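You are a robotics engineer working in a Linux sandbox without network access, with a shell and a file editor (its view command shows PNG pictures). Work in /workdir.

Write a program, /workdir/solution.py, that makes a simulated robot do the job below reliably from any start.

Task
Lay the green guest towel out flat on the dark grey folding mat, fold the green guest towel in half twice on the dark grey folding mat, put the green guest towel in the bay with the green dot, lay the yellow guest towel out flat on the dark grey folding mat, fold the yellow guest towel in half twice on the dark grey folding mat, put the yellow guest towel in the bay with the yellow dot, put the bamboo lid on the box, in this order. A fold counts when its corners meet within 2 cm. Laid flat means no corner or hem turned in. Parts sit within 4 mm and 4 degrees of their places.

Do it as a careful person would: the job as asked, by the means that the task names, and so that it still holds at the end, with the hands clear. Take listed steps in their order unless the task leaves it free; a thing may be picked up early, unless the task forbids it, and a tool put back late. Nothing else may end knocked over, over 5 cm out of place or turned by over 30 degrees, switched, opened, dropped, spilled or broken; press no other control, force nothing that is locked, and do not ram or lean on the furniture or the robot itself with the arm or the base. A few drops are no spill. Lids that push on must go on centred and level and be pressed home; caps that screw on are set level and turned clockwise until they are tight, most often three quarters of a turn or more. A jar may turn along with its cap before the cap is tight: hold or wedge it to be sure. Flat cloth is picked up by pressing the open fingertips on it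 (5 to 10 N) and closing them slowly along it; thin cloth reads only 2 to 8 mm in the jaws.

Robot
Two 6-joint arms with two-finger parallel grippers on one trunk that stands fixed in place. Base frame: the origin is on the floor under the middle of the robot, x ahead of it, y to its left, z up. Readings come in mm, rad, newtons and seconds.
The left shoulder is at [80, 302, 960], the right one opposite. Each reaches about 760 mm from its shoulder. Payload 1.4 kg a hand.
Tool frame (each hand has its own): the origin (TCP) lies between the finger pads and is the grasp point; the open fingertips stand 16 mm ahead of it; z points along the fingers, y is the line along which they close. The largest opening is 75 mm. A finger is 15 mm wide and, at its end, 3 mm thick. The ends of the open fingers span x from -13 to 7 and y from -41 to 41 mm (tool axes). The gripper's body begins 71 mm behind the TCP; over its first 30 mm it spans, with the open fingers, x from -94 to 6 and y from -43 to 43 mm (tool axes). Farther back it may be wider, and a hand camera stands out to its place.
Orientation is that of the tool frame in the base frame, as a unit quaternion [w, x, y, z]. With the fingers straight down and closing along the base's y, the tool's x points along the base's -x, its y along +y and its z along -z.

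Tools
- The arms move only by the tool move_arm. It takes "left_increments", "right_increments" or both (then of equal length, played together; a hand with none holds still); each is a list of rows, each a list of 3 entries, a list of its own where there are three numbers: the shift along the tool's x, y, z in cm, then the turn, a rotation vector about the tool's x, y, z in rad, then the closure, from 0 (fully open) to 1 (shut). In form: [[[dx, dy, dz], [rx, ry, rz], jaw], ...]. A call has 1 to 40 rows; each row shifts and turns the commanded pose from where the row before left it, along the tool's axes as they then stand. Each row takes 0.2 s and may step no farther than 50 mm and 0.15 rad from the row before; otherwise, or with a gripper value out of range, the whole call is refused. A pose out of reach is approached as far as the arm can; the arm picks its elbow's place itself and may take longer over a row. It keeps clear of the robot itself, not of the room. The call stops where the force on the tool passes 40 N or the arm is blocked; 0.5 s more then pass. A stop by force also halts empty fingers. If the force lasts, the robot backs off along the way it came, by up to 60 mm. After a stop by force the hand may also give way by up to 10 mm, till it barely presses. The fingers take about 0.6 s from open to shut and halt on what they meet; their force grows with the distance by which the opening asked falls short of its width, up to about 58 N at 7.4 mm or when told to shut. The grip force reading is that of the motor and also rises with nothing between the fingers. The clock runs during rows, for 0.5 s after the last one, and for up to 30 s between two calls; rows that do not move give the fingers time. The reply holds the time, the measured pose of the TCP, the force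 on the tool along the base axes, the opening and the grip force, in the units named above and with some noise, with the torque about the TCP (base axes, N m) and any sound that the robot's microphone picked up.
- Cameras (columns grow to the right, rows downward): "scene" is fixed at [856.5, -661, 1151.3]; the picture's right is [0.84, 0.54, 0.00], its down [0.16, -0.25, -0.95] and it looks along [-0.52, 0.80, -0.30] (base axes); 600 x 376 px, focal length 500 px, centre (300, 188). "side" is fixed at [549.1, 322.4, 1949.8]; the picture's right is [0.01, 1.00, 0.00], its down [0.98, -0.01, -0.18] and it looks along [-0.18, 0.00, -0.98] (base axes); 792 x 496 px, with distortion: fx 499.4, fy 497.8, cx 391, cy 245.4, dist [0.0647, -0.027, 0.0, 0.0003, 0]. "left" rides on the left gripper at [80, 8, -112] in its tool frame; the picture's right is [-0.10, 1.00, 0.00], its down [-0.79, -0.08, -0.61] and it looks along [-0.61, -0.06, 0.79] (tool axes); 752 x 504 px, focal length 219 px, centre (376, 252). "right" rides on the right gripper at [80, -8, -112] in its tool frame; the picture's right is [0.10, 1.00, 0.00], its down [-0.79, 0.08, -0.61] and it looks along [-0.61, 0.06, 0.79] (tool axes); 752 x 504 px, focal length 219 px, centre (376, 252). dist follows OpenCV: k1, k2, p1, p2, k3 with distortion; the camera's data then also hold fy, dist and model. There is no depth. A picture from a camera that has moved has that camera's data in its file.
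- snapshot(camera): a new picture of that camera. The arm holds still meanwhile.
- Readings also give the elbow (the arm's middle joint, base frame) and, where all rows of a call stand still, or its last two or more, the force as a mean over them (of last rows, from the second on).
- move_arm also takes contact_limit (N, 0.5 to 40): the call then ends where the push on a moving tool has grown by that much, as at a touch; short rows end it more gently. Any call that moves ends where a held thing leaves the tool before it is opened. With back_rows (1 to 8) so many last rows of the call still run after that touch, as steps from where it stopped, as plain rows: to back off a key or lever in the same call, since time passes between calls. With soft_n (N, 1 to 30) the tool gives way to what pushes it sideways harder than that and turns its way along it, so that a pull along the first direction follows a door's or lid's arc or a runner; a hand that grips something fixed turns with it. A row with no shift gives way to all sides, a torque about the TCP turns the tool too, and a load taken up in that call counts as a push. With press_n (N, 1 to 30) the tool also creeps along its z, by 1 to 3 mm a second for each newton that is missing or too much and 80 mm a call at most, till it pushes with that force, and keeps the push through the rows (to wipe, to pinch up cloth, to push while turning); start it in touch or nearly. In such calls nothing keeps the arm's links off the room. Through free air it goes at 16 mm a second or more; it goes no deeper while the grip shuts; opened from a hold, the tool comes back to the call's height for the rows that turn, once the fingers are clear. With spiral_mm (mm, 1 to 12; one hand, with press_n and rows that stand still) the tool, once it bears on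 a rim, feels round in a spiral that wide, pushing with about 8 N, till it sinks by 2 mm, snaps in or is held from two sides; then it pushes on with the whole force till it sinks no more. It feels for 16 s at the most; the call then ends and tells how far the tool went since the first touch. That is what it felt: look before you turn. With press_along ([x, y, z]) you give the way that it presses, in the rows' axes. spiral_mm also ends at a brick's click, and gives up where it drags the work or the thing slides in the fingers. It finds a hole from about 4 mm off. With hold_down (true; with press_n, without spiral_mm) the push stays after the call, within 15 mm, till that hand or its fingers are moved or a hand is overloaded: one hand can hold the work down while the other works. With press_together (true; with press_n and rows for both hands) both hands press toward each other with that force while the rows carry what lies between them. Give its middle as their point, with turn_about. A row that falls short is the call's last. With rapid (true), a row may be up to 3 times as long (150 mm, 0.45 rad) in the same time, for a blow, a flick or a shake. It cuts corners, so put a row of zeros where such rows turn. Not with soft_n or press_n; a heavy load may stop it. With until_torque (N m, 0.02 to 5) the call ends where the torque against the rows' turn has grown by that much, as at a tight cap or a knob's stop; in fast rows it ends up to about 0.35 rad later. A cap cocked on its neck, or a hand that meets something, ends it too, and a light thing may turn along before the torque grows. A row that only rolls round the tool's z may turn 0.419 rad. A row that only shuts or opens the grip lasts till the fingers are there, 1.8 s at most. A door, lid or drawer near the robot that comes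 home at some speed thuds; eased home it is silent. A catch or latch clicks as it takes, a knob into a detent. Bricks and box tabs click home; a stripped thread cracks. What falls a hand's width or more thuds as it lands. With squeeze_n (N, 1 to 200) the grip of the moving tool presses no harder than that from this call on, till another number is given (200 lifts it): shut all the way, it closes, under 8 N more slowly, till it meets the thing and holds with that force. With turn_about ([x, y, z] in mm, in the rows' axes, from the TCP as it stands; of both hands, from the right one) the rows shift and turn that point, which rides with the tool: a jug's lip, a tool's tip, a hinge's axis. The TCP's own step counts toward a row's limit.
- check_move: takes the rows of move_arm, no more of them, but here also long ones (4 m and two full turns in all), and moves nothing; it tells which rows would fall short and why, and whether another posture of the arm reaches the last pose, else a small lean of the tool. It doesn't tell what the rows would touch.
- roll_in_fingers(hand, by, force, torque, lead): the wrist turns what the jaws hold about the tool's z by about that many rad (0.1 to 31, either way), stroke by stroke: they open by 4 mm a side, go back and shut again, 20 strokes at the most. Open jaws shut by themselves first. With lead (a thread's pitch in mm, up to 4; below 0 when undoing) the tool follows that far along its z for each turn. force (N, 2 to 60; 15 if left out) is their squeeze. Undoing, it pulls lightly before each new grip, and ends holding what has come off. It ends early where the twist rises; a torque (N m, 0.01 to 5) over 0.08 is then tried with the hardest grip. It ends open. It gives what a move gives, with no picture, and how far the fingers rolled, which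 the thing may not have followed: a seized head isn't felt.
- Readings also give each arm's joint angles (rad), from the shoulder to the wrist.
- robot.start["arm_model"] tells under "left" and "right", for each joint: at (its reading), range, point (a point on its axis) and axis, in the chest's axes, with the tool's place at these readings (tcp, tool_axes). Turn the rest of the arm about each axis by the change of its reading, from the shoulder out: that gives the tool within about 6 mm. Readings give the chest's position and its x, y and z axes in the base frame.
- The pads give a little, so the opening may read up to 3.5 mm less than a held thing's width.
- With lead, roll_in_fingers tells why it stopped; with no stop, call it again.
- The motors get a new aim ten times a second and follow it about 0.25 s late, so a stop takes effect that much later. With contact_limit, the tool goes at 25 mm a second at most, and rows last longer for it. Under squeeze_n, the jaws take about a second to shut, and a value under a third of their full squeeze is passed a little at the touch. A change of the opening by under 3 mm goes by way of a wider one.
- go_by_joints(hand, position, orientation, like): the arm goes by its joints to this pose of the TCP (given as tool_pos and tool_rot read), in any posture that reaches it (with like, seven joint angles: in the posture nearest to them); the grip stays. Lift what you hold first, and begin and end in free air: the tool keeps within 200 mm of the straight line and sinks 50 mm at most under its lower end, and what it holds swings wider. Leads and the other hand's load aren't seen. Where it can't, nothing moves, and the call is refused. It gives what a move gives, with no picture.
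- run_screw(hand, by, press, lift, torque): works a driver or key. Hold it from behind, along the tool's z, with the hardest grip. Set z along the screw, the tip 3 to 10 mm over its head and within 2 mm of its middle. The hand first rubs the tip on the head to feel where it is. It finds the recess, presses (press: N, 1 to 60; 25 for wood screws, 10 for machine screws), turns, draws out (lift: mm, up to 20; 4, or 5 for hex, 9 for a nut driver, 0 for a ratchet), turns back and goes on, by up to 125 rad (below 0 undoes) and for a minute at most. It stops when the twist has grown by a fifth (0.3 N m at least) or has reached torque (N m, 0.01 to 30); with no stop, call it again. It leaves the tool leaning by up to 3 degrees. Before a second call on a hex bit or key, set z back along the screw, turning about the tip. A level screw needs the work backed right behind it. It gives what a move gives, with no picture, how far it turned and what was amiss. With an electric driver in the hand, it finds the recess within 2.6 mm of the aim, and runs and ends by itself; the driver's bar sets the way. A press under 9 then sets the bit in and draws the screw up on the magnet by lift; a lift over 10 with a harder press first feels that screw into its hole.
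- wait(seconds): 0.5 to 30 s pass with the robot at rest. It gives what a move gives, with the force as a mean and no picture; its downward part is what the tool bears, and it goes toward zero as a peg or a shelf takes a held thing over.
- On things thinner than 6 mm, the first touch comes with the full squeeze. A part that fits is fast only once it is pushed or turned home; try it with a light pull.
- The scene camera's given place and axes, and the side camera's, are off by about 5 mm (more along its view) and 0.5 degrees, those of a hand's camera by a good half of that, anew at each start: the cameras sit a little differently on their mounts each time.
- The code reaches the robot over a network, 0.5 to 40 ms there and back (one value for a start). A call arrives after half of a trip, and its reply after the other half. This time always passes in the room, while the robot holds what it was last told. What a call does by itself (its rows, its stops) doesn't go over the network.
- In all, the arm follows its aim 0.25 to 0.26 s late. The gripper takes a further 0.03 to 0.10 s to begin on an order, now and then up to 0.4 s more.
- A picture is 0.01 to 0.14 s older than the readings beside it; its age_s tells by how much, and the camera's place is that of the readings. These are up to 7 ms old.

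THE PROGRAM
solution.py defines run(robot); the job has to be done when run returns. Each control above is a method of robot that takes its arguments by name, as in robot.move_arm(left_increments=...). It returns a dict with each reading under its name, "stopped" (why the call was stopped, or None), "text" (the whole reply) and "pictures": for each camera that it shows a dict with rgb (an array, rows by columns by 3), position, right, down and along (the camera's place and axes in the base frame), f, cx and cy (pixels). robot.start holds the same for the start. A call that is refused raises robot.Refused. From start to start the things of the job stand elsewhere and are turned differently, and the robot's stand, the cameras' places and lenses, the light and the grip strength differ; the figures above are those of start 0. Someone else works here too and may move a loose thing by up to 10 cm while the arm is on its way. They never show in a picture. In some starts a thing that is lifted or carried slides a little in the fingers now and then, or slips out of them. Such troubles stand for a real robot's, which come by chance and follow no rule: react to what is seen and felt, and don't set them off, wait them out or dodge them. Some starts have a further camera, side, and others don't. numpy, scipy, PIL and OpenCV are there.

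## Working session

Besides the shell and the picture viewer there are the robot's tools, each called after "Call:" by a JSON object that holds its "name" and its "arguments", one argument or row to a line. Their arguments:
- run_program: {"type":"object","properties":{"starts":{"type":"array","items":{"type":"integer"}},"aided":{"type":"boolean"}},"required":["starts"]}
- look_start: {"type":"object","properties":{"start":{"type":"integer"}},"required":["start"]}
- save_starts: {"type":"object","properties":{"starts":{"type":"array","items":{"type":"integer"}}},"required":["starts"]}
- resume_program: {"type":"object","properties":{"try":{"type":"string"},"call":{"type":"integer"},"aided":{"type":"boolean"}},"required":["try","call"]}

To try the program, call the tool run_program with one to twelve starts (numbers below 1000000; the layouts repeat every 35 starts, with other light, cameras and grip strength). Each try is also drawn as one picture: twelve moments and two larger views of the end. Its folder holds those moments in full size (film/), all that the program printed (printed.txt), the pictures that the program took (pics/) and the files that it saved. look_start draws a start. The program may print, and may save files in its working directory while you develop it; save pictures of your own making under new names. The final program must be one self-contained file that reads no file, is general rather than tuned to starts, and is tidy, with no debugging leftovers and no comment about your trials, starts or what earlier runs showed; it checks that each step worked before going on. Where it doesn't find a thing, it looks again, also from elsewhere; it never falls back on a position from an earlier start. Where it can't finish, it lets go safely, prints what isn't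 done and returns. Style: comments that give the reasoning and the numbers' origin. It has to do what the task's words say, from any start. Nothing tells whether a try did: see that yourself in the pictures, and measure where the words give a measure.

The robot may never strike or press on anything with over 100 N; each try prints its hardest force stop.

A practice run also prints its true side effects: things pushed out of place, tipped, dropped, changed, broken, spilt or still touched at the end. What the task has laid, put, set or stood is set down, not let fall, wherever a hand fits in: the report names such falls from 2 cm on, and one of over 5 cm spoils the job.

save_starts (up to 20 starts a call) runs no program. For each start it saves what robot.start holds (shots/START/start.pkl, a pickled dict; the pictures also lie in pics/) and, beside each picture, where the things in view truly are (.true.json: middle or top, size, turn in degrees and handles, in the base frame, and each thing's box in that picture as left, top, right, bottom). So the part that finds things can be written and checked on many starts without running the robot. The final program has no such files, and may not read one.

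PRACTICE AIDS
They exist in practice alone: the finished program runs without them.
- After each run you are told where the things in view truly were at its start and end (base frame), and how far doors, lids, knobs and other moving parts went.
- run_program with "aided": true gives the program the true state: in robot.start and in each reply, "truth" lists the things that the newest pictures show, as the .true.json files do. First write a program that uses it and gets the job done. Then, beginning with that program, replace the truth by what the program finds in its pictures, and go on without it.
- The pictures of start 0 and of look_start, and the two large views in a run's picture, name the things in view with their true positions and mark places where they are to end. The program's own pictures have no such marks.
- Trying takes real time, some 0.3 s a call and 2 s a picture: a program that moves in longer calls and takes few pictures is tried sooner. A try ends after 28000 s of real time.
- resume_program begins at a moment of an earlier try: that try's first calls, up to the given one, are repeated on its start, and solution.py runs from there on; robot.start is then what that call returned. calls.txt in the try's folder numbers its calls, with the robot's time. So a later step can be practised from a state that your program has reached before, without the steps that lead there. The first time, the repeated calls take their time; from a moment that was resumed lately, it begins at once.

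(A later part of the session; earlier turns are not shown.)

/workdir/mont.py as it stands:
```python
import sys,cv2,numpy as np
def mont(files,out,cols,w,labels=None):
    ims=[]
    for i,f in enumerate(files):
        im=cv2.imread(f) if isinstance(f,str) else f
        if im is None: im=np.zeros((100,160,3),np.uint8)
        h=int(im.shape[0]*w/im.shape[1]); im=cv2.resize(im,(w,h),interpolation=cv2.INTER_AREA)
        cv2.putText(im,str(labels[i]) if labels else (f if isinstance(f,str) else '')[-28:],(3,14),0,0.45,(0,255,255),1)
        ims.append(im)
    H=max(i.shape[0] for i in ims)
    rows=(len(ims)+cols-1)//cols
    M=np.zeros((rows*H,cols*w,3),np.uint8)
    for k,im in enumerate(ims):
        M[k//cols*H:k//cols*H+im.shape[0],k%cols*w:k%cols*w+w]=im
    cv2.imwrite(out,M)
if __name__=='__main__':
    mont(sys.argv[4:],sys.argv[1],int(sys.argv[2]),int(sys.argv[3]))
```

```bash
cd /workdir && for d in runs/064_start*; do echo == $d; grep "laid L\|held L\|shifts\|lower seen\|UNFOLD\|F2  \|strip: \|stowed\|CHECK stack\|CHECK bay\|top  \|CRASH" $d/log.txt | cut -c1-190; grep -A6 UNFOLD $d/log.txt | grep "FOLD1\|pinch \|trouble" ; done | cut -c1-220
```

```text
== runs/064_start14
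== runs/064_start20
[727/258.4]    lower seen-true [0.5, 3.2] near-true [14.2, 6.1] z 8.0
[729/258.4]    lower seen-true [1.0, 0.2] near-true [10.5, 2.8] z 5.0
[729/258.4]    held L [3, -61, 51] R [2, -56, 58] low [121, 58] [-131, 54]
[729/258.4]    shifts [1.0, -2.4] [4.5, -6.6]
[743/262.4]    laid L [1, 45, 2] R [7, -43, 4] low [117, 16] [-129, 59]
[917/340.9]    lower seen-true [2.0, 3.3] near-true [15.0, 3.8] z 9.0
[920/340.9]    lower seen-true [0.7, -0.6] near-true [12.0, -1.0] z 5.0
[920/340.9]    held L [-2, -97, 25] R [5, -90, 55] low [124, 60] [-130, 64]
[920/340.9]    shifts [-1.3, 37.7] [3.8, 27.3]
[935/345.1]    laid L [1, 58, 2] R [4, -40, 1] low [123, 4] [-128, 70]
[995/369.2]    top      tip [28, -33, 73] lean 0.47 e [81, 76, 22, -12] n [47, -13, 40, 44] z [8, 9, 85, 102] seen-true [4.0, 18.0] seen-end [0.0, 22.0]
[1019/378.6]    strip: L2-L1 [10, -41] L3-L4 [-16, -27]
[1019/378.6]    F2       e [-7, 7, -13, -26] n [29, -29, 19, 26] z [8, 9, 22, 23] XY 64 top 45
[1026/383.5] CHECK stack #289 seen 41 only 23 true 64 tol 99 out 12
[1105/411.3]    stowed   e [-60, 60, 40, 24] n [36, -36, 3, 13] z [34, 13, 12, 19] XY 140 top 84
[1110/414.5] CHECK bay #311 seen 70 only 70 true 140 tol 102 out 12
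[1110/414.5] UNFOLD bay
[1110/414.5]    trouble no hand reaches the folded towel
== runs/064_start25
[898/347.6]    top      tip [37, -30, 78] lean 0.26 e [62, 76, 26, -11] n [40, 14, 55, 34] z [8, 10, 67, 95] seen-true [-8.0, 6.0] seen-end [-13.0, -12.0]
[918/357.3]    strip: L2-L1 [17, -23] L3-L4 [-14, 7]
[918/357.3]    F2       e [-8, 8, -10, -5] n [13, -13, 35, 19] z [4, 8, 3, 18] XY 51 top 35
[925/362.8] CHECK stack #251 seen 40 only 18 true 51 tol 99 out 12
[925/362.8] UNFOLD mat
[952/374.0]    pinch 48.0 [('l', 8.3)]
[989/386.0] FOLD1 #266 green size [128.9, 173.6] filled 0.96 area 0.344 yaw 0
[989/386.0]    trouble the first fold is not even
== runs/064_start3
[806/301.9]    lower seen-true [108.3, -28.0] near-true [108.3, -28.0] z 8.0
[808/301.9]    lower seen-true [1.1, -53.1] near-true [1.1, -53.1] z 3.0
[808/301.9]    held L [-39, 20, 18] R [-57, -93, 58] low [154, -32] [-78, 74]
[808/301.9]    shifts [38.9, -52.3] [61.1, 21.0]
[835/309.5]    laid L [-26, 58, 1] R [77, 31, 0] low [182, -100] [-77, 24]
== runs/064_start71
[955/346.6]    top      tip [27, -32, 79] lean 0.43 e [81, 78, 10, -19] n [34, 49, 47, 11] z [6, 12, 95, 103] seen-true [-2.0, 1.0] seen-end [-2.0, 0.0]
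[982/355.9]    strip: L2-L1 [-2, 14] L3-L4 [1, 11]
[982/355.9]    F2       e [2, -2, 7, -8] n [-8, 8, 3, -4] z [5, 13, 20, 23] XY 17 top 43
[989/361.5] CHECK stack #256 seen 19 only 19 true 17 tol 99 out 12
[989/361.5] UNFOLD mat
[1022/373.3]    pinch 48.0 [('l', 12.4)]
[1082/384.9] FOLD1 #272 green size [137.3, 112.7] filled 1.04 area 0.258 yaw 10
[1082/384.9]    trouble the first fold is not even
[1122/400.4]    pinch 32.0 [('l', 4.0)]
== runs/064_start72
== runs/064_start75
[947/363.9]    top      tip [29, -39, 78] lean 0.37 e [72, 79, 3, -38] n [49, 37, 48, 22] z [3, 11, 91, 92] seen-true [2.0, 1.0] seen-end [-2.0, 5.0]
[968/372.8]    strip: L2-L1 [8, -8] L3-L4 [-6, 0]
[968/372.8]    F2       e [-4, 4, 17, 6] n [5, -5, 0, 1] z [3, 8, 11, 19] XY 21 top 35
[974/378.2] CHECK stack #293 seen 21 only 21 true 21 tol 99 out 12
[974/378.2] UNFOLD mat
[1000/388.8]    pinch 48.0 [('l', 12.8)]
[1049/400.5] FOLD1 #308 green size [144.7, 116.3] filled 1.02 area 0.274 yaw -7
[1049/400.5]    trouble the first fold is not even
[1102/419.9]    pinch 32.0 [('l', 5.8)]
== runs/064_start79
[522/173.4]    lower seen-true [1.4, 3.8] near-true [12.5, 1.6] z 10.0
[524/173.4]    lower seen-true [-0.6, -0.5] near-true [7.0, 0.2] z 3.0
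[524/173.4]    held L [-3, -73, 44] R [6, -49, 65] low [122, 59] [-132, 51]
[524/173.4]    shifts [-20.8, 11.3] [-19.1, -8.1]
[539/177.5]    laid L [26, 39, 3] R [-16, -37, 6] low [96, 20] [-130, 59]
[1026/358.0]    top      tip [34, -24, 75] lean 0.29 e [60, 84, 22, -14] n [50, 13, 50, 41] z [3, 7, 57, 91] seen-true [3.0, -3.0] seen-end [-6.0, 17.0]
[1050/367.7]    strip: L2-L1 [23, -34] L3-L4 [-23, -17]
[1050/367.7]    F2       e [-13, 13, -11, 2] n [18, -18, 26, 15] z [3, 8, 5, 13] XY 50 top 33
[1058/373.0] CHECK stack #278 seen 49 only 18 true 50 tol 99 out 12
[1058/373.0] UNFOLD mat
[1101/386.6]    pinch 48.0 [('r', 9.4)]
[1143/398.5] FOLD1 #296 green size [124.4, 170.5] filled 0.95 area 0.322 yaw 7
[1143/398.5]    trouble the first fold is not even
== runs/064_start80
== runs/064_start81
[489/155.4]    lower seen-true [1.1, 0.8] near-true [8.9, 3.7] z 9.0
[491/155.4]    lower seen-true [1.3, 0.0] near-true [25.1, 1.4] z 4.0
[491/155.4]    held L [-1, -68, 48] R [-2, -41, 62] low [121, 61] [-131, 38]
[491/155.4]    shifts [5.6, 2.8] [8.7, -23.3]
[508/160.4]    laid L [-5, 43, 4] R [9, -29, 5] low [126, 19] [-133, 36]
[585/194.8]    top      tip [31, -24, 72] lean 0.58 e [81, 84, 11, -7] n [43, 1, 36, 41] z [9, 10, 91, 89] seen-true [-10.0, 2.0] seen-end [-4.0, 22.0]
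[614/204.1]    strip: L2-L1 [10, -41] L3-L4 [-11, -26]
[614/204.1]    F2       e [-4, 4, -12, -29] n [22, -22, 13, 12] z [9, 8, 25, 29] XY 47 top 49
[624/209.1] CHECK stack #164 seen 46 only 32 true 48 tol 99 out 12
[624/209.1] UNFOLD mat
[663/220.2]    pinch 48.0 [('l', 10.0)]
[729/236.2] FOLD1 #179 green size [123.8, 163.1] filled 0.94 area 0.304 yaw 0
[729/236.2]    trouble the first fold is not even
[765/251.6]    pinch 55.0 [('l', 4.0), ('r', 6.6)]
== runs/064_start85
[882/301.0]    top      tip [25, -22, 72] lean 0.25 e [73, 78, 11, -31] n [41, 20, 53, 18] z [8, 10, 85, 90] seen-true [-0.0, -3.0] seen-end [-5.0, 11.0]
[906/310.2]    strip: L2-L1 [4, -20] L3-L4 [-6, 13]
[906/310.2]    F2       e [-4, 4, -3, -3] n [10, -10, 23, 19] z [6, 9, 7, 15] XY 34 top 35
[913/315.5] CHECK stack #231 seen 41 only 1 true 34 tol 99 out 12
[913/315.5] UNFOLD mat
[938/326.8]    pinch 48.0 [('l', 7.5)]
[975/338.2] FOLD1 #247 green size [135.6, 153.8] filled 1.03 area 0.343 yaw -4
[975/338.2]    trouble the first fold is not even
[1020/353.5]    pinch 55.0 [('l', 8.0), ('r', 2.5)]
== runs/064_start86
[675/244.4]    lower seen-true [2.9, 2.8] near-true [11.3, -0.4] z 9.0
[677/244.4]    lower seen-true [1.3, -0.1] near-true [7.1, -1.3] z 6.0
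[677/244.4]    held L [-11, -88, 8] R [0, -53, 61] low [124, 63] [-131, 53]
[677/244.4]    shifts [-9.2, 44.7] [-8.0, -9.4]
[691/248.6]    laid L [21, 90, 1] R [7, 36, 3] low [102, -26] [-138, 18]
[872/325.8]    lower seen-true [90.2, -40.1] near-true [90.2, -40.1] z 28.0
[875/325.8]    lower seen-true [-2.4, -43.1] near-true [-2.4, -43.1] z 6.0
[875/325.8]    held L [-51, -28, 43] R [-55, -74, 57] low [152, -23] [-82, 69]
[875/325.8]    shifts [47.7, -55.2] [63.7, 16.2]
```

```bash
cd /workdir && sed -n 240,278p src/h_fold.py; for d in runs/064_start*; do echo $d $(grep -m1 "pinched:" $d/log.txt | cut -d: -f2) $(grep -m1 PAIRS $d/log.txt | cut -d] -f2-) $(grep -m1 "  strip \[" $d/log.txt | cut -d] -f2-) $(grep -m1 TRUEUP $d/log.txt | cut -d] -f2-); done; cat seq.py pix.py
```

```text
        raise Trouble("the folded towel's corners cannot be made out")

    def unfold(self, colour, corner, hems, end, floor=0.0):
        """Undo the second fold: pinch the two upper layers at the open end, lift the strip and lay it across the work square."""
        spot, left = corner - 58 * hems - 34 * end, self.work.R[:, 1]
        options = []
        for arm, yaw in itertools.product(self.arms, (bearing(hems), bearing(-hems))):
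            lean = level_lean(arm, spot, yaw, self.blocks, UNFOLD_WIDTHS[-1], 0.1, floor + 8)
            if lean is not None:
                options.append((abs(lean) + dist(self.work.p + 100 * np.sign(np.cross(hems, end)[2]) * left, arm.foot) / 100, arm, yaw, lean))
        for _, arm, yaw, lean in sorted(options, key=lambda option: option[0]):
            with contextlib.suppress(Trouble):
                way, laid = np.sign(np.cross(hems, end)[2]) * left, yaw + self.work.yaw - bearing(hems)
                stands = {arm: (spot, facing(yaw, lean))}
                middle = self.work.point(-15, 0)
                path = [standing(stands, floor + 120, width=0, push=0)[arm]] + [
                    Way(p + TIP * UP, arm.downward(p + TIP * UP, laid, lean))
                    for p in [at(spot, TABLE + 290)] * (floor > 0) + laying_path(middle + 80 * way, way, 225, slide=20)]
                if self.route(standing(stands, floor + 70, width=PINCH_WIDTH), [standing(stands, floor + 8, push=PINCH_PUSH)] + [{arm: pose} for pose in path]):
                    break
        else:
            raise Trouble("no hand reaches the folded towel")
        self.pinch(stands, UNFOLD_WIDTHS, height=floor + 6, least=5.5)
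        self.places[colour] = middle
        self.move({arm: path}, step=30)
        self.check_hold([arm])
        self.release([arm])


def turning(start, end, R):
    """The waypoints that carry a pinched end from start over to end, and those that then draw the fingers out of it."""
    way = unit(at(end - start, 0))

    def pose(spot, height, roll, width):
        rolled = tipped(R, -way, roll * TURN_ROLL)
        return Way(touching(spot, rolled, height), rolled, width, 0)

    return ([pose(start + (end - start) * share, height, roll, 0) for share, height, roll in TURN_PATH],
            [pose(end + beyond * way, height, roll, 40) for beyond, height, roll in ((0, 30, 1), (32, 44, 0.7), (70, 64, 0.4), (73, 105, 0))])
runs/064_start14 corners along closing line [-108, 95, 107, -103] miss [1, 0] [-3, -3] PAIRS L [7, -11, 9] R [9, 3, 5] low [124, 61] [-134, 52] strip [9.3, -11.8] [9.3, 2.7] 15.03 TRUEUP 32.0 [12.0, -2.0]
runs/064_start20 corners along closing line [-94, -106, 97, 102] miss [0, 0] [0, -2] PAIRS L [3, -2, 6] R [3, 4, 12] low [125, 56] [-132, 49] strip [4.6, 1.7] [4.6, 7.7] 14.63 TRUEUP 40.0 [4.0, -6.0]
runs/064_start25 corners along closing line [-110, -106, 98, 92] miss [1, -1] [1, 2] PAIRS L [-13, 26, 0] R [13, 9, 10] low [135, 35] [-133, 52] strip [14.7, -25.1] [14.7, 7.8] 29.14 TRUEUP 36.0 [4.0, -2.0]
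runs/064_start3 corners along closing line [-96, -114, 93, 95] miss [0, -2] [-1, -1] PAIRS L [-4, -4, 4] R [-3, -18, 15] low [129, 56] [-128, 59] strip [-5.5, -2.7] [-5.5, -16.7] 25.22 TRUEUP 40.0 [4.0, -6.0]
runs/064_start71 corners along closing line [-115, -100, 102, 102] miss [-2, 0] [1, 0] PAIRS L [-1, 6, 6] R [-1, 12, 4] low [128, 47] [-128, 46] strip [-0.0, 2.3] [-0.0, 1.5] 17.05 TRUEUP 40.0 [4.0, -6.0]
runs/064_start72 corners along closing line [-99, -108, 97, 102] miss [0, 0] [-1, -1] PAIRS L [3, 0, 6] R [4, 9, 2] low [125, 54] [-132, 46] strip [5.5, 0.8] [5.5, 12.3] 15.98 TRUEUP 40.0 [12.0, -2.0]
runs/064_start75 corners along closing line [-106, 97, 103, -109] miss [-3, 2] [-4, -2] PAIRS L [7, -6, 8] R [-6, -7, 0] low [124, 61] [-126, 58] strip [8.5, -5.9] [8.5, 7.2] 11.69 TRUEUP 36.0 [4.0, -6.0]
runs/064_start79 corners along closing line [-100, -106, 97, 89] miss [0, 2] [0, 1] PAIRS L [6, -14, 3] R [6, 9, 6] low [124, 60] [-132, 49] strip [-6.7, 9.2] [-6.7, -15.7] 25.61 TRUEUP 32.0 [-12.0, -2.0]
runs/064_start80 corners along closing line [-93, -108, 98, 101] miss [1, 3] [-2, -2] PAIRS L [-1, 2, 7] R [0, 8, 7] low [128, 52] [-130, 49] strip [-1.9, 2.9] [-1.9, 2.2] 18.63 TRUEUP 40.0 [12.0, -6.0]
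runs/064_start81 corners along closing line [-97, -104, 107, 93] miss [0, 2] [0, -1] PAIRS L [1, -7, 4] R [-1, 19, 3] low [124, 60] [-132, 34] strip [-0.8, -7.8] [-0.8, 2.2] 17.73 TRUEUP 32.0 [8.0, -6.0]
runs/064_start85 corners along closing line [-96, -105, 101, 89] miss [-1, 1] [-1, -4] PAIRS L [-9, 18, 0] R [7, 9, 4] low [133, 43] [-131, 48] strip [7.3, -21.9] [7.3, 10.2] 23.1 TRUEUP 40.0 [4.0, -2.0]
runs/064_start86 corners along closing line [-112, -102, 100, 100] miss [0, 3] [3, 0] PAIRS L [5, -12, 4] R [2, 12, 6] low [124, 62] [-132, 45] strip [-0.0, 1.5] [0.0, -12.9] 19.89 TRUEUP 40.0 [-8.0, -6.0]
"""top views of the logged shapes: seq.py RUN first last [cols]"""
import sys,glob,pickle
from dev import *
from mont import mont
from top import view,topview
ims=[];lab=[]
for spec in sys.argv[2:]:
    r,a,b=spec.split(':'); run=glob.glob('runs/'+r)[0]
    S=pickle.load(open(run+'/shots.pkl','rb'))
    for f in pickle.load(open(run+'/shapes.pkl','rb')):
        if not int(a)<=f['n']<=int(b): continue
        mid=f['C'].mean(0) if len(f['C']) else f['middle']
        g,im=topview(view(run,S,f['views'][0]),mid,np.pi,(190,190),745,1.0); im=np.ascontiguousarray(im)
        for k,c in enumerate(g.cells(f['C']) if len(f['C']) else []): cv2.putText(im,str(k),(int(c[1])-4,int(c[0])+4),0,0.5,(0,0,255),2)
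        for p,k in f['grips']:
            c=g.cells(p[None])[0]; cv2.circle(im,(int(c[1]),int(c[0])),8,(255,0,0) if k else (255,255,0),2)
        ims.append(im); lab.append('%s #%d'%(r.replace('_start','/'),f['n']))
cols=int(sys.argv[1]); mont(ims,'view/a.png',cols,1500//cols,lab)
"""pix.py RUNDIR t0 t1 [cols]: raw pictures between two sim times"""
import sys,pickle,glob
from mont import mont
f=[];l=[]
for spec in sys.argv[2:]:
    r,a,b=spec.split(':'); d=glob.glob('runs/'+r)[0]
    for s in pickle.load(open(d+'/shots.pkl','rb')):
        if float(a)<=s['r']['time']<=float(b): f.append(d+'/'+s['file']); l.append('%s %s t%.0f #%d'%(r,s['cam'],s['r']['time'],s['call']))
c=int(sys.argv[1]); mont(f,'view/a.png',c,1500//c,l)
```

```bash
cd /workdir && cat src/g_flat.py
```

```text
# ---------------------------------------------------------------------------------------------
# Laying a towel flat
# ---------------------------------------------------------------------------------------------

PINCH_WIDTH = 55.0      # less does not raise a pleat that the pads can take
# The pleats of lower layers are lower, so the narrowest pinch that holds takes the top layer alone.
PEEL = dict(widths=(32.0, 39.0, 46.0, PINCH_WIDTH), height=3.0, push=5.5)
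HOLDING = 1.5           # shut jaws read less than this unless they hold cloth, which reads 2 mm or more
ROUNDS = 40             # looks at a towel before it is given up
ELBOW_ROOM = 55.0       # round a flat towel, for the fingertip that stands beside it in the second fold
STRETCH_MOST = 330.0    # the diagonal, less the two pinches
SPAN = 255.0            # the side of a flat towel's outline, which takes in the cloth's thickness


class Grip:
    """A place to pinch a towel: at a corner, or on a hem."""

    def __init__(self, spot, inward, corner):
        self.spot, self.inward, self.corner = spot, inward, corner

    @classmethod
    def at_corner(cls, corner):
        """So far in that both open fingertips are on the cloth."""
        depth = np.clip(33 / np.tan(corner.angle / 2), 28, 55)
        return cls(corner.tip + depth * corner.inward, corner.inward, True)

    @classmethod
    def on_hem(cls, shape, index):
        inward = np.cross(UP, unit(shape.at(index + 6) - shape.at(index - 6)))
        return cls(shape.at(index) + 28 * inward, inward, False)


def grip_choices(shape):
    """Ways to take the towel up, each with the odds that it helps.

    Hung from two neighbouring corners a towel falls open. Hung from a corner and a point of its hem it
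    shows two such corners when laid down, and hung from anywhere its lowest point is a corner.
    """
    choices = []
    count = len(shape.outline)
    for corner in shape.corners:
        grip = Grip.at_corner(corner)
        choices.append((0.06 * corner.odds + 0.002, [grip]))
        for other in shape.corners:
            run = (other.index - corner.index) % count * SPACING
            if other is not corner and run < count * SPACING / 2 and 120 < dist(corner.tip, other.tip) < 1.1 * TOWEL:
                neighbours = 0.15 + 0.85 * np.exp(-((run - TOWEL) / (25 if run > TOWEL else 55)) ** 2)
                choices.append((corner.odds * other.odds * neighbours, [grip, Grip.at_corner(other)]))
        for way in (-1, 1):
            run = shape.hem(corner, way)
            # A straight hem of a side's length ends at the next corner, however rumpled that may look.
            choices += [(0.9 * corner.odds, [grip, Grip.at_corner(other)]) for other in shape.corners
                        if abs(wrap(corner.index + way * run - other.index, count)) < 16 and 205 < dist(corner.tip, other.tip) < 275]
            run = min(run, 100) - 6
            if run * SPACING > 90:
                choices.append((0.3 * corner.odds * ramp(run * SPACING, 30, 170), [grip, Grip.on_hem(shape, corner.index + way * run)]))
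    return choices


def standing(stands, height, **rest):
    """stands: {arm: (spot, R)}. The waypoints with the fingertips this high over the spots."""
    return {arm: Way(touching(spot, R, height), R, **rest) for arm, (spot, R) in stands.items()}


class Spreader(Watcher):
    """Pinches towels, hangs them from one hand or two, and lays them down."""

    random = np.random.default_rng(0)
    failed = ()         # the grips tried since a towel was last laid down

    def stances(self, arm, grip, leans=(0.15,)):
        """The ways in which a hand can stand on a grip: cost, yaw and orientation. A corner is best pinched across."""
        found = []
        for yaw in bearing(grip.inward) + np.arange(-6, 6) * np.pi / 6:
            if abs(wrap(yaw - arm.outward(grip.spot))) < 2:
                for lean in {level_lean(arm, grip.spot, yaw, self.blocks, PINCH_WIDTH, lean) for lean in leans} - {None}:
                    askew = abs(wrap(yaw - bearing(grip.inward), np.pi)) * grip.corner
                    found.append((0.6 * askew + 0.5 * abs(lean - 0.15), yaw, facing(yaw, lean)))
        return found

    def touch_down(self, stands, start, height, push):
        """Lower the hands from start until they bear on the cloth with push. Returns how high each one stands.

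        Near its shoulder an arm is so stiff that a few unforeseen layers would make 40 N: so it goes in steps
        worth 12 N, and stays where the cloth holds it up.
        """
        levels, going = dict.fromkeys(stands, start), list(stands)
        while going:
            for arm in going:
                levels[arm] = max(height, levels[arm] - 12 * arm.give())
            try:
                self.move({arm: standing(stands, levels[arm], push=push)[arm] for arm in going}, step=9, rest=1)
            except Trouble as trouble:
                # After a stop by force the hand barely presses: it takes up the push again where it is.
                self.note("touch", str(trouble))
                levels.update({arm: max(levels[arm], min(arm.tip[2] - TABLE - 2, levels[arm] + 12)) for arm in going})
                self.move({arm: standing(stands, levels[arm], push=push)[arm] for arm in going}, step=9, rest=1)
            held = {arm: arm.tip[2] - TABLE - 4 for arm in going}
            going = [arm for arm in going if levels[arm] > max(height, held[arm])]
            levels.update({arm: max(levels[arm], level) for arm, level in held.items()})
        return levels

    def pinch(self, stands, widths=(PINCH_WIDTH,), exact=False, height=0.0, push=PINCH_PUSH, least=HOLDING):
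        """Press the open fingertips on the cloth, close them along it and lift a little. A hand that has caught less
        than least tries again with the next of the widths. Returns where they touched."""
        def over(rise, **rest):
            return {arm: standing(empty, levels[arm] + rise, **rest)[arm] for arm in empty}

        self.reach(standing(stands, height + 70, width=widths[0]))
        for arm in stands:
            self.look(arm)          # calibrates the arm in this very posture
        start, empty, touched = height + (16 if exact else 30), stands, {}
        for width in widths:
            self.insist(standing(empty, start, width=width), step=30)
            self.settle(empty, 1.0 if exact else 4.0)
            levels = self.touch_down(empty, start, height, push)
            touched.update({arm: arm.tip for arm in empty})
            # A row that moves a little lasts 0.2 s; one that only shuts would wait for the fingers.
            self.insist(over(-0.3, width=0, push=push), over(0, width=0, push=push / 2), rows=6, rest=1)
            self.insist(over(12, push=0), rows=2)
            self.note("caught", width, [(arm.name[0], arm.width) for arm in empty])
            empty = {arm: stand for arm, stand in empty.items() if arm.width < least}
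            if not empty:
                return touched
        raise Slip("the fingers have not caught the towel")

    def insist(self, ways, instead=None, **options):
        """Move; cloth that shifts between the fingers can end a call, which is then made once more."""
        try:
            self.move(ways, **options)
        except Trouble as trouble:
            self.note("closing", str(trouble))
            self.move(instead or ways, **options)

    def check_hold(self, arms):
        if any(arm.width < HOLDING for arm in arms):
            raise Slip("the towel is not in the fingers")

    def release(self, arms, width=45.0):
        """Open, and draw the fingers back along themselves, then up."""
        self.move({arm: Way(width=width) for arm in arms}, rest=1)
        self.move({arm: [Way(p := arm.goal[0] - 35 * arm.goal[1][:, 2]), Way(p + 50 * UP)] for arm in arms}, step=30)

    def let_go(self):
        """After a mishap: lower what is still held onto the mat, open, and rise."""
        holding = [arm for arm in self.arms if arm.jaw > 0.9 and arm.width > HOLDING]
        for ways in ({arm: Way(at(arm.goal[0], min(arm.goal[0][2], TABLE + 45)), push=0) for arm in holding},
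                     {arm: Way(width=PINCH_WIDTH, push=0) for arm in self.arms},
                     {arm: Way(at(arm.goal[0] + 30 * unit(arm.goal[0] - self.other(arm).goal[0]), max(arm.goal[0][2], 870)))
                      for arm in self.arms}):
            with contextlib.suppress(Trouble):
                if ways:
                    self.move(ways, step=30, rest=1)

    def recover(self, trouble):
        self.note("trouble", str(trouble))
        if isinstance(trouble, Snag):
            with contextlib.suppress(Trouble):
                self.pull_off(trouble.arm)
        self.let_go()

    def pull_off(self, caught):
        """Free a finger that a towel clings to: the other hand takes the hanging cloth and pulls it off.
        Where it takes it, and how the caught hand is turned, differs from try to try."""
        other = self.other(caught)
        top = self.work.point(-10, 0, 300)
        below = top - self.random.uniform(140, 190) * UP
        above, beside = facing(caught.outward(top), 0.8), facing(other.outward(top), 1.3)
        self.reach({caught: Way(top - TIP * above[:, 2], above, 0), other: Way(below - 120 * at(beside[:, 2], 0), beside, OPEN)})
        self.move({other: Way(below + 10 * at(beside[:, 2], 0))}, step=25, rest=2)
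        self.move({other: Way(width=0)}, rest=1)
        self.move({caught: Way(width=OPEN)})
        if other.width < HOLDING:
            return
        # The soft arms pull with 30 N when told to stand 200 mm farther apart than the cloth allows.
        left, turn = heading(self.work.yaw + np.pi / 2), self.random.uniform(0, 1.2)
        self.move({arm: Way(self.work.point(-10, 220 * arm.side, 170), tipped(facing(self.work.yaw - turn * arm.side), -arm.side * left, 0.9))
                   for arm in self.arms}, step=12, rest=1)
        self.move({arm: Way(p := self.work.point(-20, 125 * arm.side, 170), arm.downward(p)) for arm in self.arms})

    def pair(self, middle, yaw, apart, turns, roll=0.0):
        """Both hands with their fingertips to the left and right of middle, in a frame that faces along yaw.

        turns are the hands' yaws in that frame; roll leans them ahead. They lean apart as far as they need to.
        """
        frame = rot(UP * yaw)
        for tilt in np.arange(0.1, 0.85, 0.1):
            ways = {}
            for arm in self.arms:
                tips = middle + frame[:, 1] * arm.side * apart / 2
                R = frame @ rot([0, -roll, 0]) @ rot([-arm.side * tilt, 0, 0]) @ facing(turns[arm])
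                R = arm.leaned(tips - TIP * R[:, 2], R)
                ways[arm] = Way(tips - TIP * R[:, 2], R)
            if arms_gap(*(arm_balls(arm, way.p, way.R) for arm, way in ways.items())) > 8:
                return ways
        raise Trouble("the hands would be too close")

    def move_pair(self, poses, **options):
        self.move({arm: [ways[arm] for ways in poses] for arm in self.arms}, **options)

    def pair_options(self, grips):
        """The ways for both hands to take two grips so that the towel will hang untwisted, best first.

        Each holds: cost, the gap between the arms, the stands, the yaw of the pair of hands, the side of them
        on which the towel lies, and each hand's yaw in that frame when it pinches and when the towel hangs.
        """
        found = []
        for taken in (dict(zip(self.arms, grips)), dict(zip(self.arms, grips[::-1]))):
            yaw = bearing(taken[self.left].spot - taken[self.right].spot) - np.pi / 2
            swing = wrap(self.work.yaw - yaw)
            if abs(swing) > 2.1:
                continue
            # The towel keeps its face up, so it will lie on that side of the hands on which it lies now.
            side = np.sign(sum(grip.inward for grip in grips) @ heading(yaw)) or 1
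            options = {}
            for arm, grip in taken.items():
                inward = bearing(vec(side, -arm.side * grip.corner))
                options[arm] = []
                for cost, hand_yaw, R in self.stances(arm, grip, (0.15, 0.45, 0.7)):
                    ahead = arm.outward(self.work.point(0, 100 * arm.side)) - self.work.yaw
                    wanted = wrap(hand_yaw - bearing(grip.inward) + inward - ahead)
                    turn = np.clip(wanted, -1.45, 1.45)
                    options[arm].append((cost + abs(wanted - turn), arm_balls(arm, touching(grip.spot, R), R),
                                         (grip.spot, R), (hand_yaw - yaw, ahead + turn)))
            for left, right in itertools.product(*options.values()):
                stands, turns = (dict(zip(self.arms, values)) for values in zip(left[2:], right[2:]))
                found.append((left[0] + right[0] + 0.3 * abs(swing), arms_gap(left[1], right[1]), stands, yaw, side, turns))
        return sorted(found, key=lambda option: option[0])

    def hoisting(self, stands, yaw, turns, top):
        """The poses by which both hands lift what they have pinched and bring it to top, side by side."""
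        spots = [spot for spot, _ in stands.values()]
        middle, apart = at(np.mean(spots, 0), TABLE + 85), min(dist(*spots), 175)
        swing = wrap(self.work.yaw - yaw)
        poses = [standing(stands, 85, width=0, push=0)]
        for t in np.linspace(0, 1, 3 + int(abs(swing) / 0.35))[1:]:
            p = at(middle + (top - middle) * t, middle[2] + (top - middle)[2] * min(1, 1.6 * t))
            poses.append(self.pair(p, yaw + swing * t, apart,
                                   {arm: last + (1 - t) * wrap(first - last) for arm, (first, last) in turns.items()}))
        return poses

    def hang_from_two(self, grips, manner):
        """Pinch, lift, draw the towel taut between the hands and lay it over the work square.
        Returns False if the hands cannot take these grips."""
        # What hangs below the fingers: a side less the pinch from two corners, else up to most of the diagonal.
        length = 205 if all(grip.corner for grip in grips) else 260
        top = self.work.point(-20, 0, length + 45)
        least = 8
        for _, gap, stands, yaw, side, turns in self.pair_options(grips):
            if gap > least:
                with contextlib.suppress(Trouble):
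                    poses = self.hoisting(stands, yaw, turns, top)
                    # Friction may leave each hand some 6 mm nearer to the other.
                    nearer = {arm: (spot + 6 * unit(stands[self.other(arm)][0] - spot), R) for arm, (spot, R) in stands.items()}
                    if self.route(standing(stands, 70, width=PINCH_WIDTH), [standing(nearer, 0, push=PINCH_PUSH)] + poses):
                        break
                self.note("refused", gap)
                least = max(least + 2, min(gap, 60) + 6)        # try one with more room
        else:
            return False
        self.pinch(stands, **manner)
        self.move_pair(poses, step=35)
        turns = {arm: last for arm, (_, last) in turns.items()}
        # The arms are soft: they stay behind their command once the cloth is taut.
        for apart in np.arange(dist(self.left.tip, self.right.tip) + 20, STRETCH_MOST, 20):
            self.move(self.pair(top, self.work.yaw, apart, turns), rest=1)
            self.check_hold(self.arms)
            reached = dist(self.left.tip, self.right.tip)
            if reached < apart - 22:
                break
        self.note("taut", reached, apart, side)
        way = -side * heading(self.work.yaw)
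        for shift in (0, 15, 30, 50):
            end = self.work.p + 97 * way + shift * unit(self.mat.p - self.work.p)
            poses = [self.pair(p, self.work.yaw, reached + 8, turns) for p in laying_path(end, way, length)]
            if self.allows({arm: [ways[arm] for ways in poses] + [Way(width=45)] for arm in self.arms}):
                break
        self.move_pair(poses, step=30)
        self.check_hold(self.arms)
        self.release(self.arms)
        return True

    def pinch_with_one(self, grips, manner):
        """Pinch the first of these grips that a hand reaches, and return that arm; None if there is none."""
        for grip in grips:
            options = [(cost + dist(grip.spot, arm.foot) / 200 + 0.3 * abs(wrap(yaw - arm.outward(grip.spot))), arm, R)
                       for arm in self.arms for cost, yaw, R in self.stances(arm, grip)]
            for _, arm, R in sorted(options, key=lambda option: option[0])[:8]:
                stands = {arm: (grip.spot, R)}
                if self.route(standing(stands, 70, width=PINCH_WIDTH), [standing(stands, 0, push=PINCH_PUSH)]):
                    self.pinch(stands, **manner)
                    return arm
        return None

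    def trail(self, arm, end=None, way=None):
        """Lift what the hand holds and lay it out along way, so that a corner trails; by default across the work
        square toward the shoulder."""
        if end is None:
            way = -heading(self.work.yaw - arm.side * 0.9)
            end = self.work.p + 130 * way
        rise = 300 if self.box.covers(arm.tip) else 200
        path = [arm.nearer(p + TIP * UP, 1.1) for p in [at(arm.tip, TABLE + rise)] + laying_path(end, way, 310, slide=10)]
        self.move({arm: [Way(p, arm.downward(p)) for p in path]}, step=35)
        self.check_hold([arm])
        self.release([arm])

    def ranked(self, colour, choices, whim):
        """The choices of grips, best first. Near the other towel the fingers would take both, and what has just failed
        would fail again. whim varies the order, lest a round that leads nowhere repeat."""
        def odds(choice):
            crowded = any(self.apart_from_other(colour, grip.spot) < 45 for grip in choice[1])
            again = sum(all(any(dist(grip.spot, old.spot) < 10 for old in grips) for grip in choice[1]) and len(grips) == len(choice[1])
                        for grips in self.failed)
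            return choice[0] * self.random.lognormal(0, whim) * 0.01 ** (crowded + again)

        return [grips for _, grips in sorted(choices, key=odds, reverse=True)]

    def lay_out(self, grips, manner):
        """Take the towel up by one grip or two, pinching in that manner, and lay it down. False if they are out of reach."""
        self.note("choice", 0, [(g.spot, g.corner) for g in grips])
        if len(grips) == 2:
            return self.hang_from_two(grips, manner)
        if arm := self.pinch_with_one(grips, manner):
            self.trail(arm)
        return arm is not None

    def spread(self, colour, shape, whim, doubled):
        """One round of taking the towel up and laying it down; one that lies doubled, by a corner of its top layer."""
        choices = [choice for choice in grip_choices(shape) if len(choice[1]) == 1 or not doubled]
        for grips in self.ranked(colour, choices, whim):
            self.failed = (*self.failed, grips)
            if self.lay_out(grips, PEEL if doubled else {}):
                self.failed = ()
                return
        raise Trouble("no hand reaches the towel")

    def drag(self, spot, shift, width=0.0, push=3.0):
        """Press the fingertips on the cloth and slide it along; open ones stand across the way."""
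        stop = spot + shift + 10 * unit(shift)      # the hand trails its command by about a centimetre while it rubs
        options = [(dist(spot, arm.foot) / 200 + abs(lean) + (2 * abs(wrap(yaw - bearing(shift), np.pi)) if width else abs(turn)),
                    arm, facing(yaw, lean))
                   for arm in self.arms for turn in np.arange(-1.5, 1.6, 0.25) for yaw in [arm.outward(spot) + turn]
                   for lean in [level_lean(arm, stop, yaw, self.blocks, width)]
                   if lean is not None and can_stand(arm, touching(spot, facing(yaw, lean)), facing(yaw, lean), self.blocks, width, push)]
        for _, arm, R in sorted(options, key=lambda option: option[0])[:8]:
            stands = {arm: (spot, R)}
            if route := self.route(standing(stands, 70, width=width), [standing(stands, 0, push=push), standing({arm: (stop, R)}, 0)]):
                break
        else:
            raise Trouble("no hand reaches the towel")
        self.move(route, rest=1)
        self.move(standing(stands, 20), step=30)
        self.settle([arm], 3.0)
        level = self.touch_down(stands, 20, 0, push)[arm]
        self.move({arm: Way(touching(stop, R, level))}, step=12, rest=1)
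        self.move({arm: [Way(arm.goal[0] - 10 * unit(shift), push=0), Way(touching(spot + shift, R, 70))]}, step=30)

    def intrusion(self, margin):
        """The way out, and how deep each point of the waiting towel's outline is in the work square and this margin."""
        outline = self.outlines.get(self.waiting, np.zeros((0, 3)))
        away = -self.boxward(self.mat) * self.mat.R[:, 1]
        return away, (TOWEL / 2 + margin - (outline - self.work.p) @ away) * self.work.covers(outline, margin)

    def make_room(self, whim):
        """Get the waiting towel out of the way: slide it a little, or lay it out, long and narrow, along the mat's edge."""
        self.outlines.pop(self.waiting)
        try:
            shape = self.towel(self.waiting)
        except Lost:
            return                  # it lies under the other one
        away, depths = self.intrusion(ELBOW_ROOM)
        self.note("room", self.waiting, shape, depths.max())
        deepest = shape.outline[depths > depths.max() - 15].mean(0)
        if depths.max() > 45:
            way = self.mat.R[:, 0] * -np.sign(self.mat.R[0, 0])
            end = self.mat.p + (MAT[1] - 75) * away + 150 * way
            while end[0] < 295:     # nearer than this, the hand would meet the robot
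                end = end - 5 * way
            choices = [choice for choice in grip_choices(shape) if len(choice[1]) == 1]
            if arm := self.pinch_with_one([grip for grip, in self.ranked(self.waiting, choices, whim)], {}):
                self.trail(arm, end, way)
                self.places[self.waiting] = end - 130 * way
                self.outlines.pop(self.waiting)
                return
        if depths.max() > 0:
            self.drag(deepest + 30 * unit(away + unit(shape.middle - deepest)), away * min(depths.max() + 10, 70), OPEN)

    def smooth(self, shape, tips):
        """Slack shows as two corners being too near each other: draw out the corner that is most so."""
        short = slack(tips)
        spans = tips[:, None] - tips
        pulls = (spans * (short / np.maximum(np.linalg.norm(spans, axis=2), 1))[..., None]).sum(1)
        k = np.linalg.norm(pulls, axis=1).argmax()
        self.drag(tips[k] + 24 * unit(shape.middle - tips[k]), unit(pulls[k]) * (short[k].max() + 5))

    def lay_flat(self, colour):
        """Returns the corners of the flat towel."""
        areas, slacks, clearings = [], [], 0
        for _ in range(ROUNDS):
            try:
                shape = self.towel(colour)
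                tips = shape.square()
                self.note("shape", colour, shape, tips)
                margin = ELBOW_ROOM if tips is not None or not areas else 10
                if clearings < 5 and self.intrusion(margin)[1].max(initial=0) > 10:
                    clearings += 1
                    self.make_room(0.1 * clearings)
                    continue
                if tips is not None:
                    way = self.work.p - shape.middle
                    astray = not (shape.whole and self.mat.covers(tips).all() and self.box.gap(tips) > 30)
                    if np.linalg.norm(way) > (12 if astray else 65):
                        # Pulled by its leading edge, it stays flat.
                        self.drag(shape.middle + 90 * unit(way), unit(way) * min(np.linalg.norm(way), 90), OPEN)
                        continue
                    slacks.append(slack(tips).sum())
                    gaining = len(slacks) < 3 or slacks[-1] < 0.85 * slacks[-3]
                    if slack(tips).max() < (6 if gaining else 10) and self.mat.covers(tips).all():
                        return tips
                    if gaining:
                        self.smooth(shape, tips)
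                        continue
                # Pinched through both layers, a towel that lies doubled is laid down doubled again and again.
                areas.append(shape.area / TOWEL ** 2)
                doubled = (len(areas) >= 3 and np.ptp(areas[-3:]) < 0.07 and areas[-1] < 0.7) or shape.folded()
                slacks = []
                self.places[colour] = self.work.p
                self.spread(colour, shape, min(0.06 * len(areas), 0.6), doubled)
            except Lost:
                raise
            except Trouble as trouble:
                self.recover(trouble)
        raise Trouble(f"the {colour} towel does not lie flat")


def slack(tips):
    """By how much each two of four corners are nearer to each other than those of a flat towel."""
    flat = SPAN * np.sqrt([np.roll((0, 1, 2, 1), k) for k in range(4)])
    return np.maximum(flat - np.linalg.norm(tips[:, None] - tips, axis=2), 0)


def laying_path(end, way, length, slide=35.0):
    """Fingertip places that lay down a cloth hanging by length. They follow an arc that sets out level, so the
    lower hem is dragged from the moment it meets the table and cannot curl under."""
    steps = ((-50, length + 25), (0, length), (0.3 * length, 0.9 * length), (0.6 * length, 0.72 * length),
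             (0.9 * length, 0.44 * length), (length + slide / 2, 35), (length + slide, 12))
    return [at(end + way * (x - length - slide), TABLE + z) for x, z in steps]
```

```bash
cd /workdir && cat f1r.py f1s.py
```

```text
import subprocess,re,numpy as np
X=[];Y=[]
for l in subprocess.run('python f1s.py 062; python f1s.py 063',shell=True,capture_output=True,text=True).stdout.strip().split('\n'):
    lab=list(map(int,l[3:7])); m=re.findall(r'([FN]) n *([+-]\d+) e *([+-]\d+)',l); c=eval(re.findall(r'\]  (\[.*?\]) miss',l)[0])
    s=[1 if k=='F' else -1 for k,_,_ in m]; Y.append([s[0]*int(m[0][1]),s[1]*int(m[1][1]),s[0]*int(m[0][2]),s[1]*int(m[1][2])]); X.append([c[lab[0]]+c[lab[3]],c[lab[1]]+c[lab[2]],1])
X=np.array(X,float);Y=np.array(Y,float)
B=np.linalg.lstsq(X,Y,rcond=None)[0]; print(B.round(2),(Y-X@B).std(0),Y.mean(0),Y.std(0))
M=Y@np.array([[.5,.5,0,0],[-.5,.5,0,0],[0,0,.5,.5]]).T; print('mean n, half slant, e',M.mean(0),M.std(0)); B=np.linalg.lstsq(X,M,rcond=None)[0]; print(B.round(2),(M-X@B).std(0))
import pickle,glob,sys,re,numpy as np
from dev import *
rows=[]
for d in sorted(glob.glob('runs/'+sys.argv[1]+'*'),key=lambda d:int(d.split('start')[1])):
    try: F=pickle.load(open(d+'/folds.pkl','rb')); S=pickle.load(open(d+'/shapes.pkl','rb'))
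    except: continue
    log=open(d+'/log.txt').read().split('\n'); pin=[l for l in log if 'pinched:' in l]; k=0; lastcall=-99
    for f in F:
        if f['k']!=1: continue
        sh=[s for s in S if s['call']<f['call'] and s['n']][-1]
        if sh['call']==lastcall: continue
        lastcall=sh['call']
        C=f['C']; p,yaw,half=f['block']; N=heading(yaw); E=heading(yaw+np.pi/2)
        C0=sh['C']; m=C0.mean(0); lab=''.join(str(int(np.argmax((C0-m)@(a*N+b*E)))) for a,b in((1,1),(1,-1),(-1,-1),(-1,1)))
        fl,fr,nr,nl=map(int,lab)
        # top = near half?
        out=[]
        for far,near in((fl,nl),(fr,nr)):
            top,low=(far,near) if C[far,2]>C[near,2] else (near,far)
            D=C[top]-C[low]; out.append('%s n%+3d e%+3d'%('F' if top==far else 'N',D@N,D@E))
        print(d[-2:],lab,'L',out[0],'R',out[1],'open',sh['truth']['lies_open'],'z',C0[:,2].astype(int)-740,'yaw0 %+d'%np.degrees(bearing(C0[fl]+C0[fr]-C0[nl]-C0[nr])),'yaw %+d'%np.degrees(yaw),'sides',[int(dist(C0[a],C0[b])) for a,b in((fl,fr),(fl,nl),(nl,nr),(fr,nr),(fl,nr),(fr,nl))],pin[k].split('line')[1]); k+=1
```

```bash
cd /workdir && python pix.py 4 064_start85:315:340 064_start25:362:388 064_start71:361:386 && ls runs/064_start85 | tail -30
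```

```text
s048__left.png
s049__right.png
s050__left.png
s051__right.png
s052__left.png
s053__right.png
s054__left.png
s055__right.png
s056__left.png
s057__right.png
s058__left.png
s059__left.png
s060__left.png
s061__right.png
s062__left.png
s063__left.png
s064__left.png
s065__right.png
s066__left.png
s067__right.png
s068__left.png
s069__right.png
s070__left.png
s071__right.png
s072__left.png
s073__right.png
shapes.pkl
shots.pkl
solution.py
states.pkl
```

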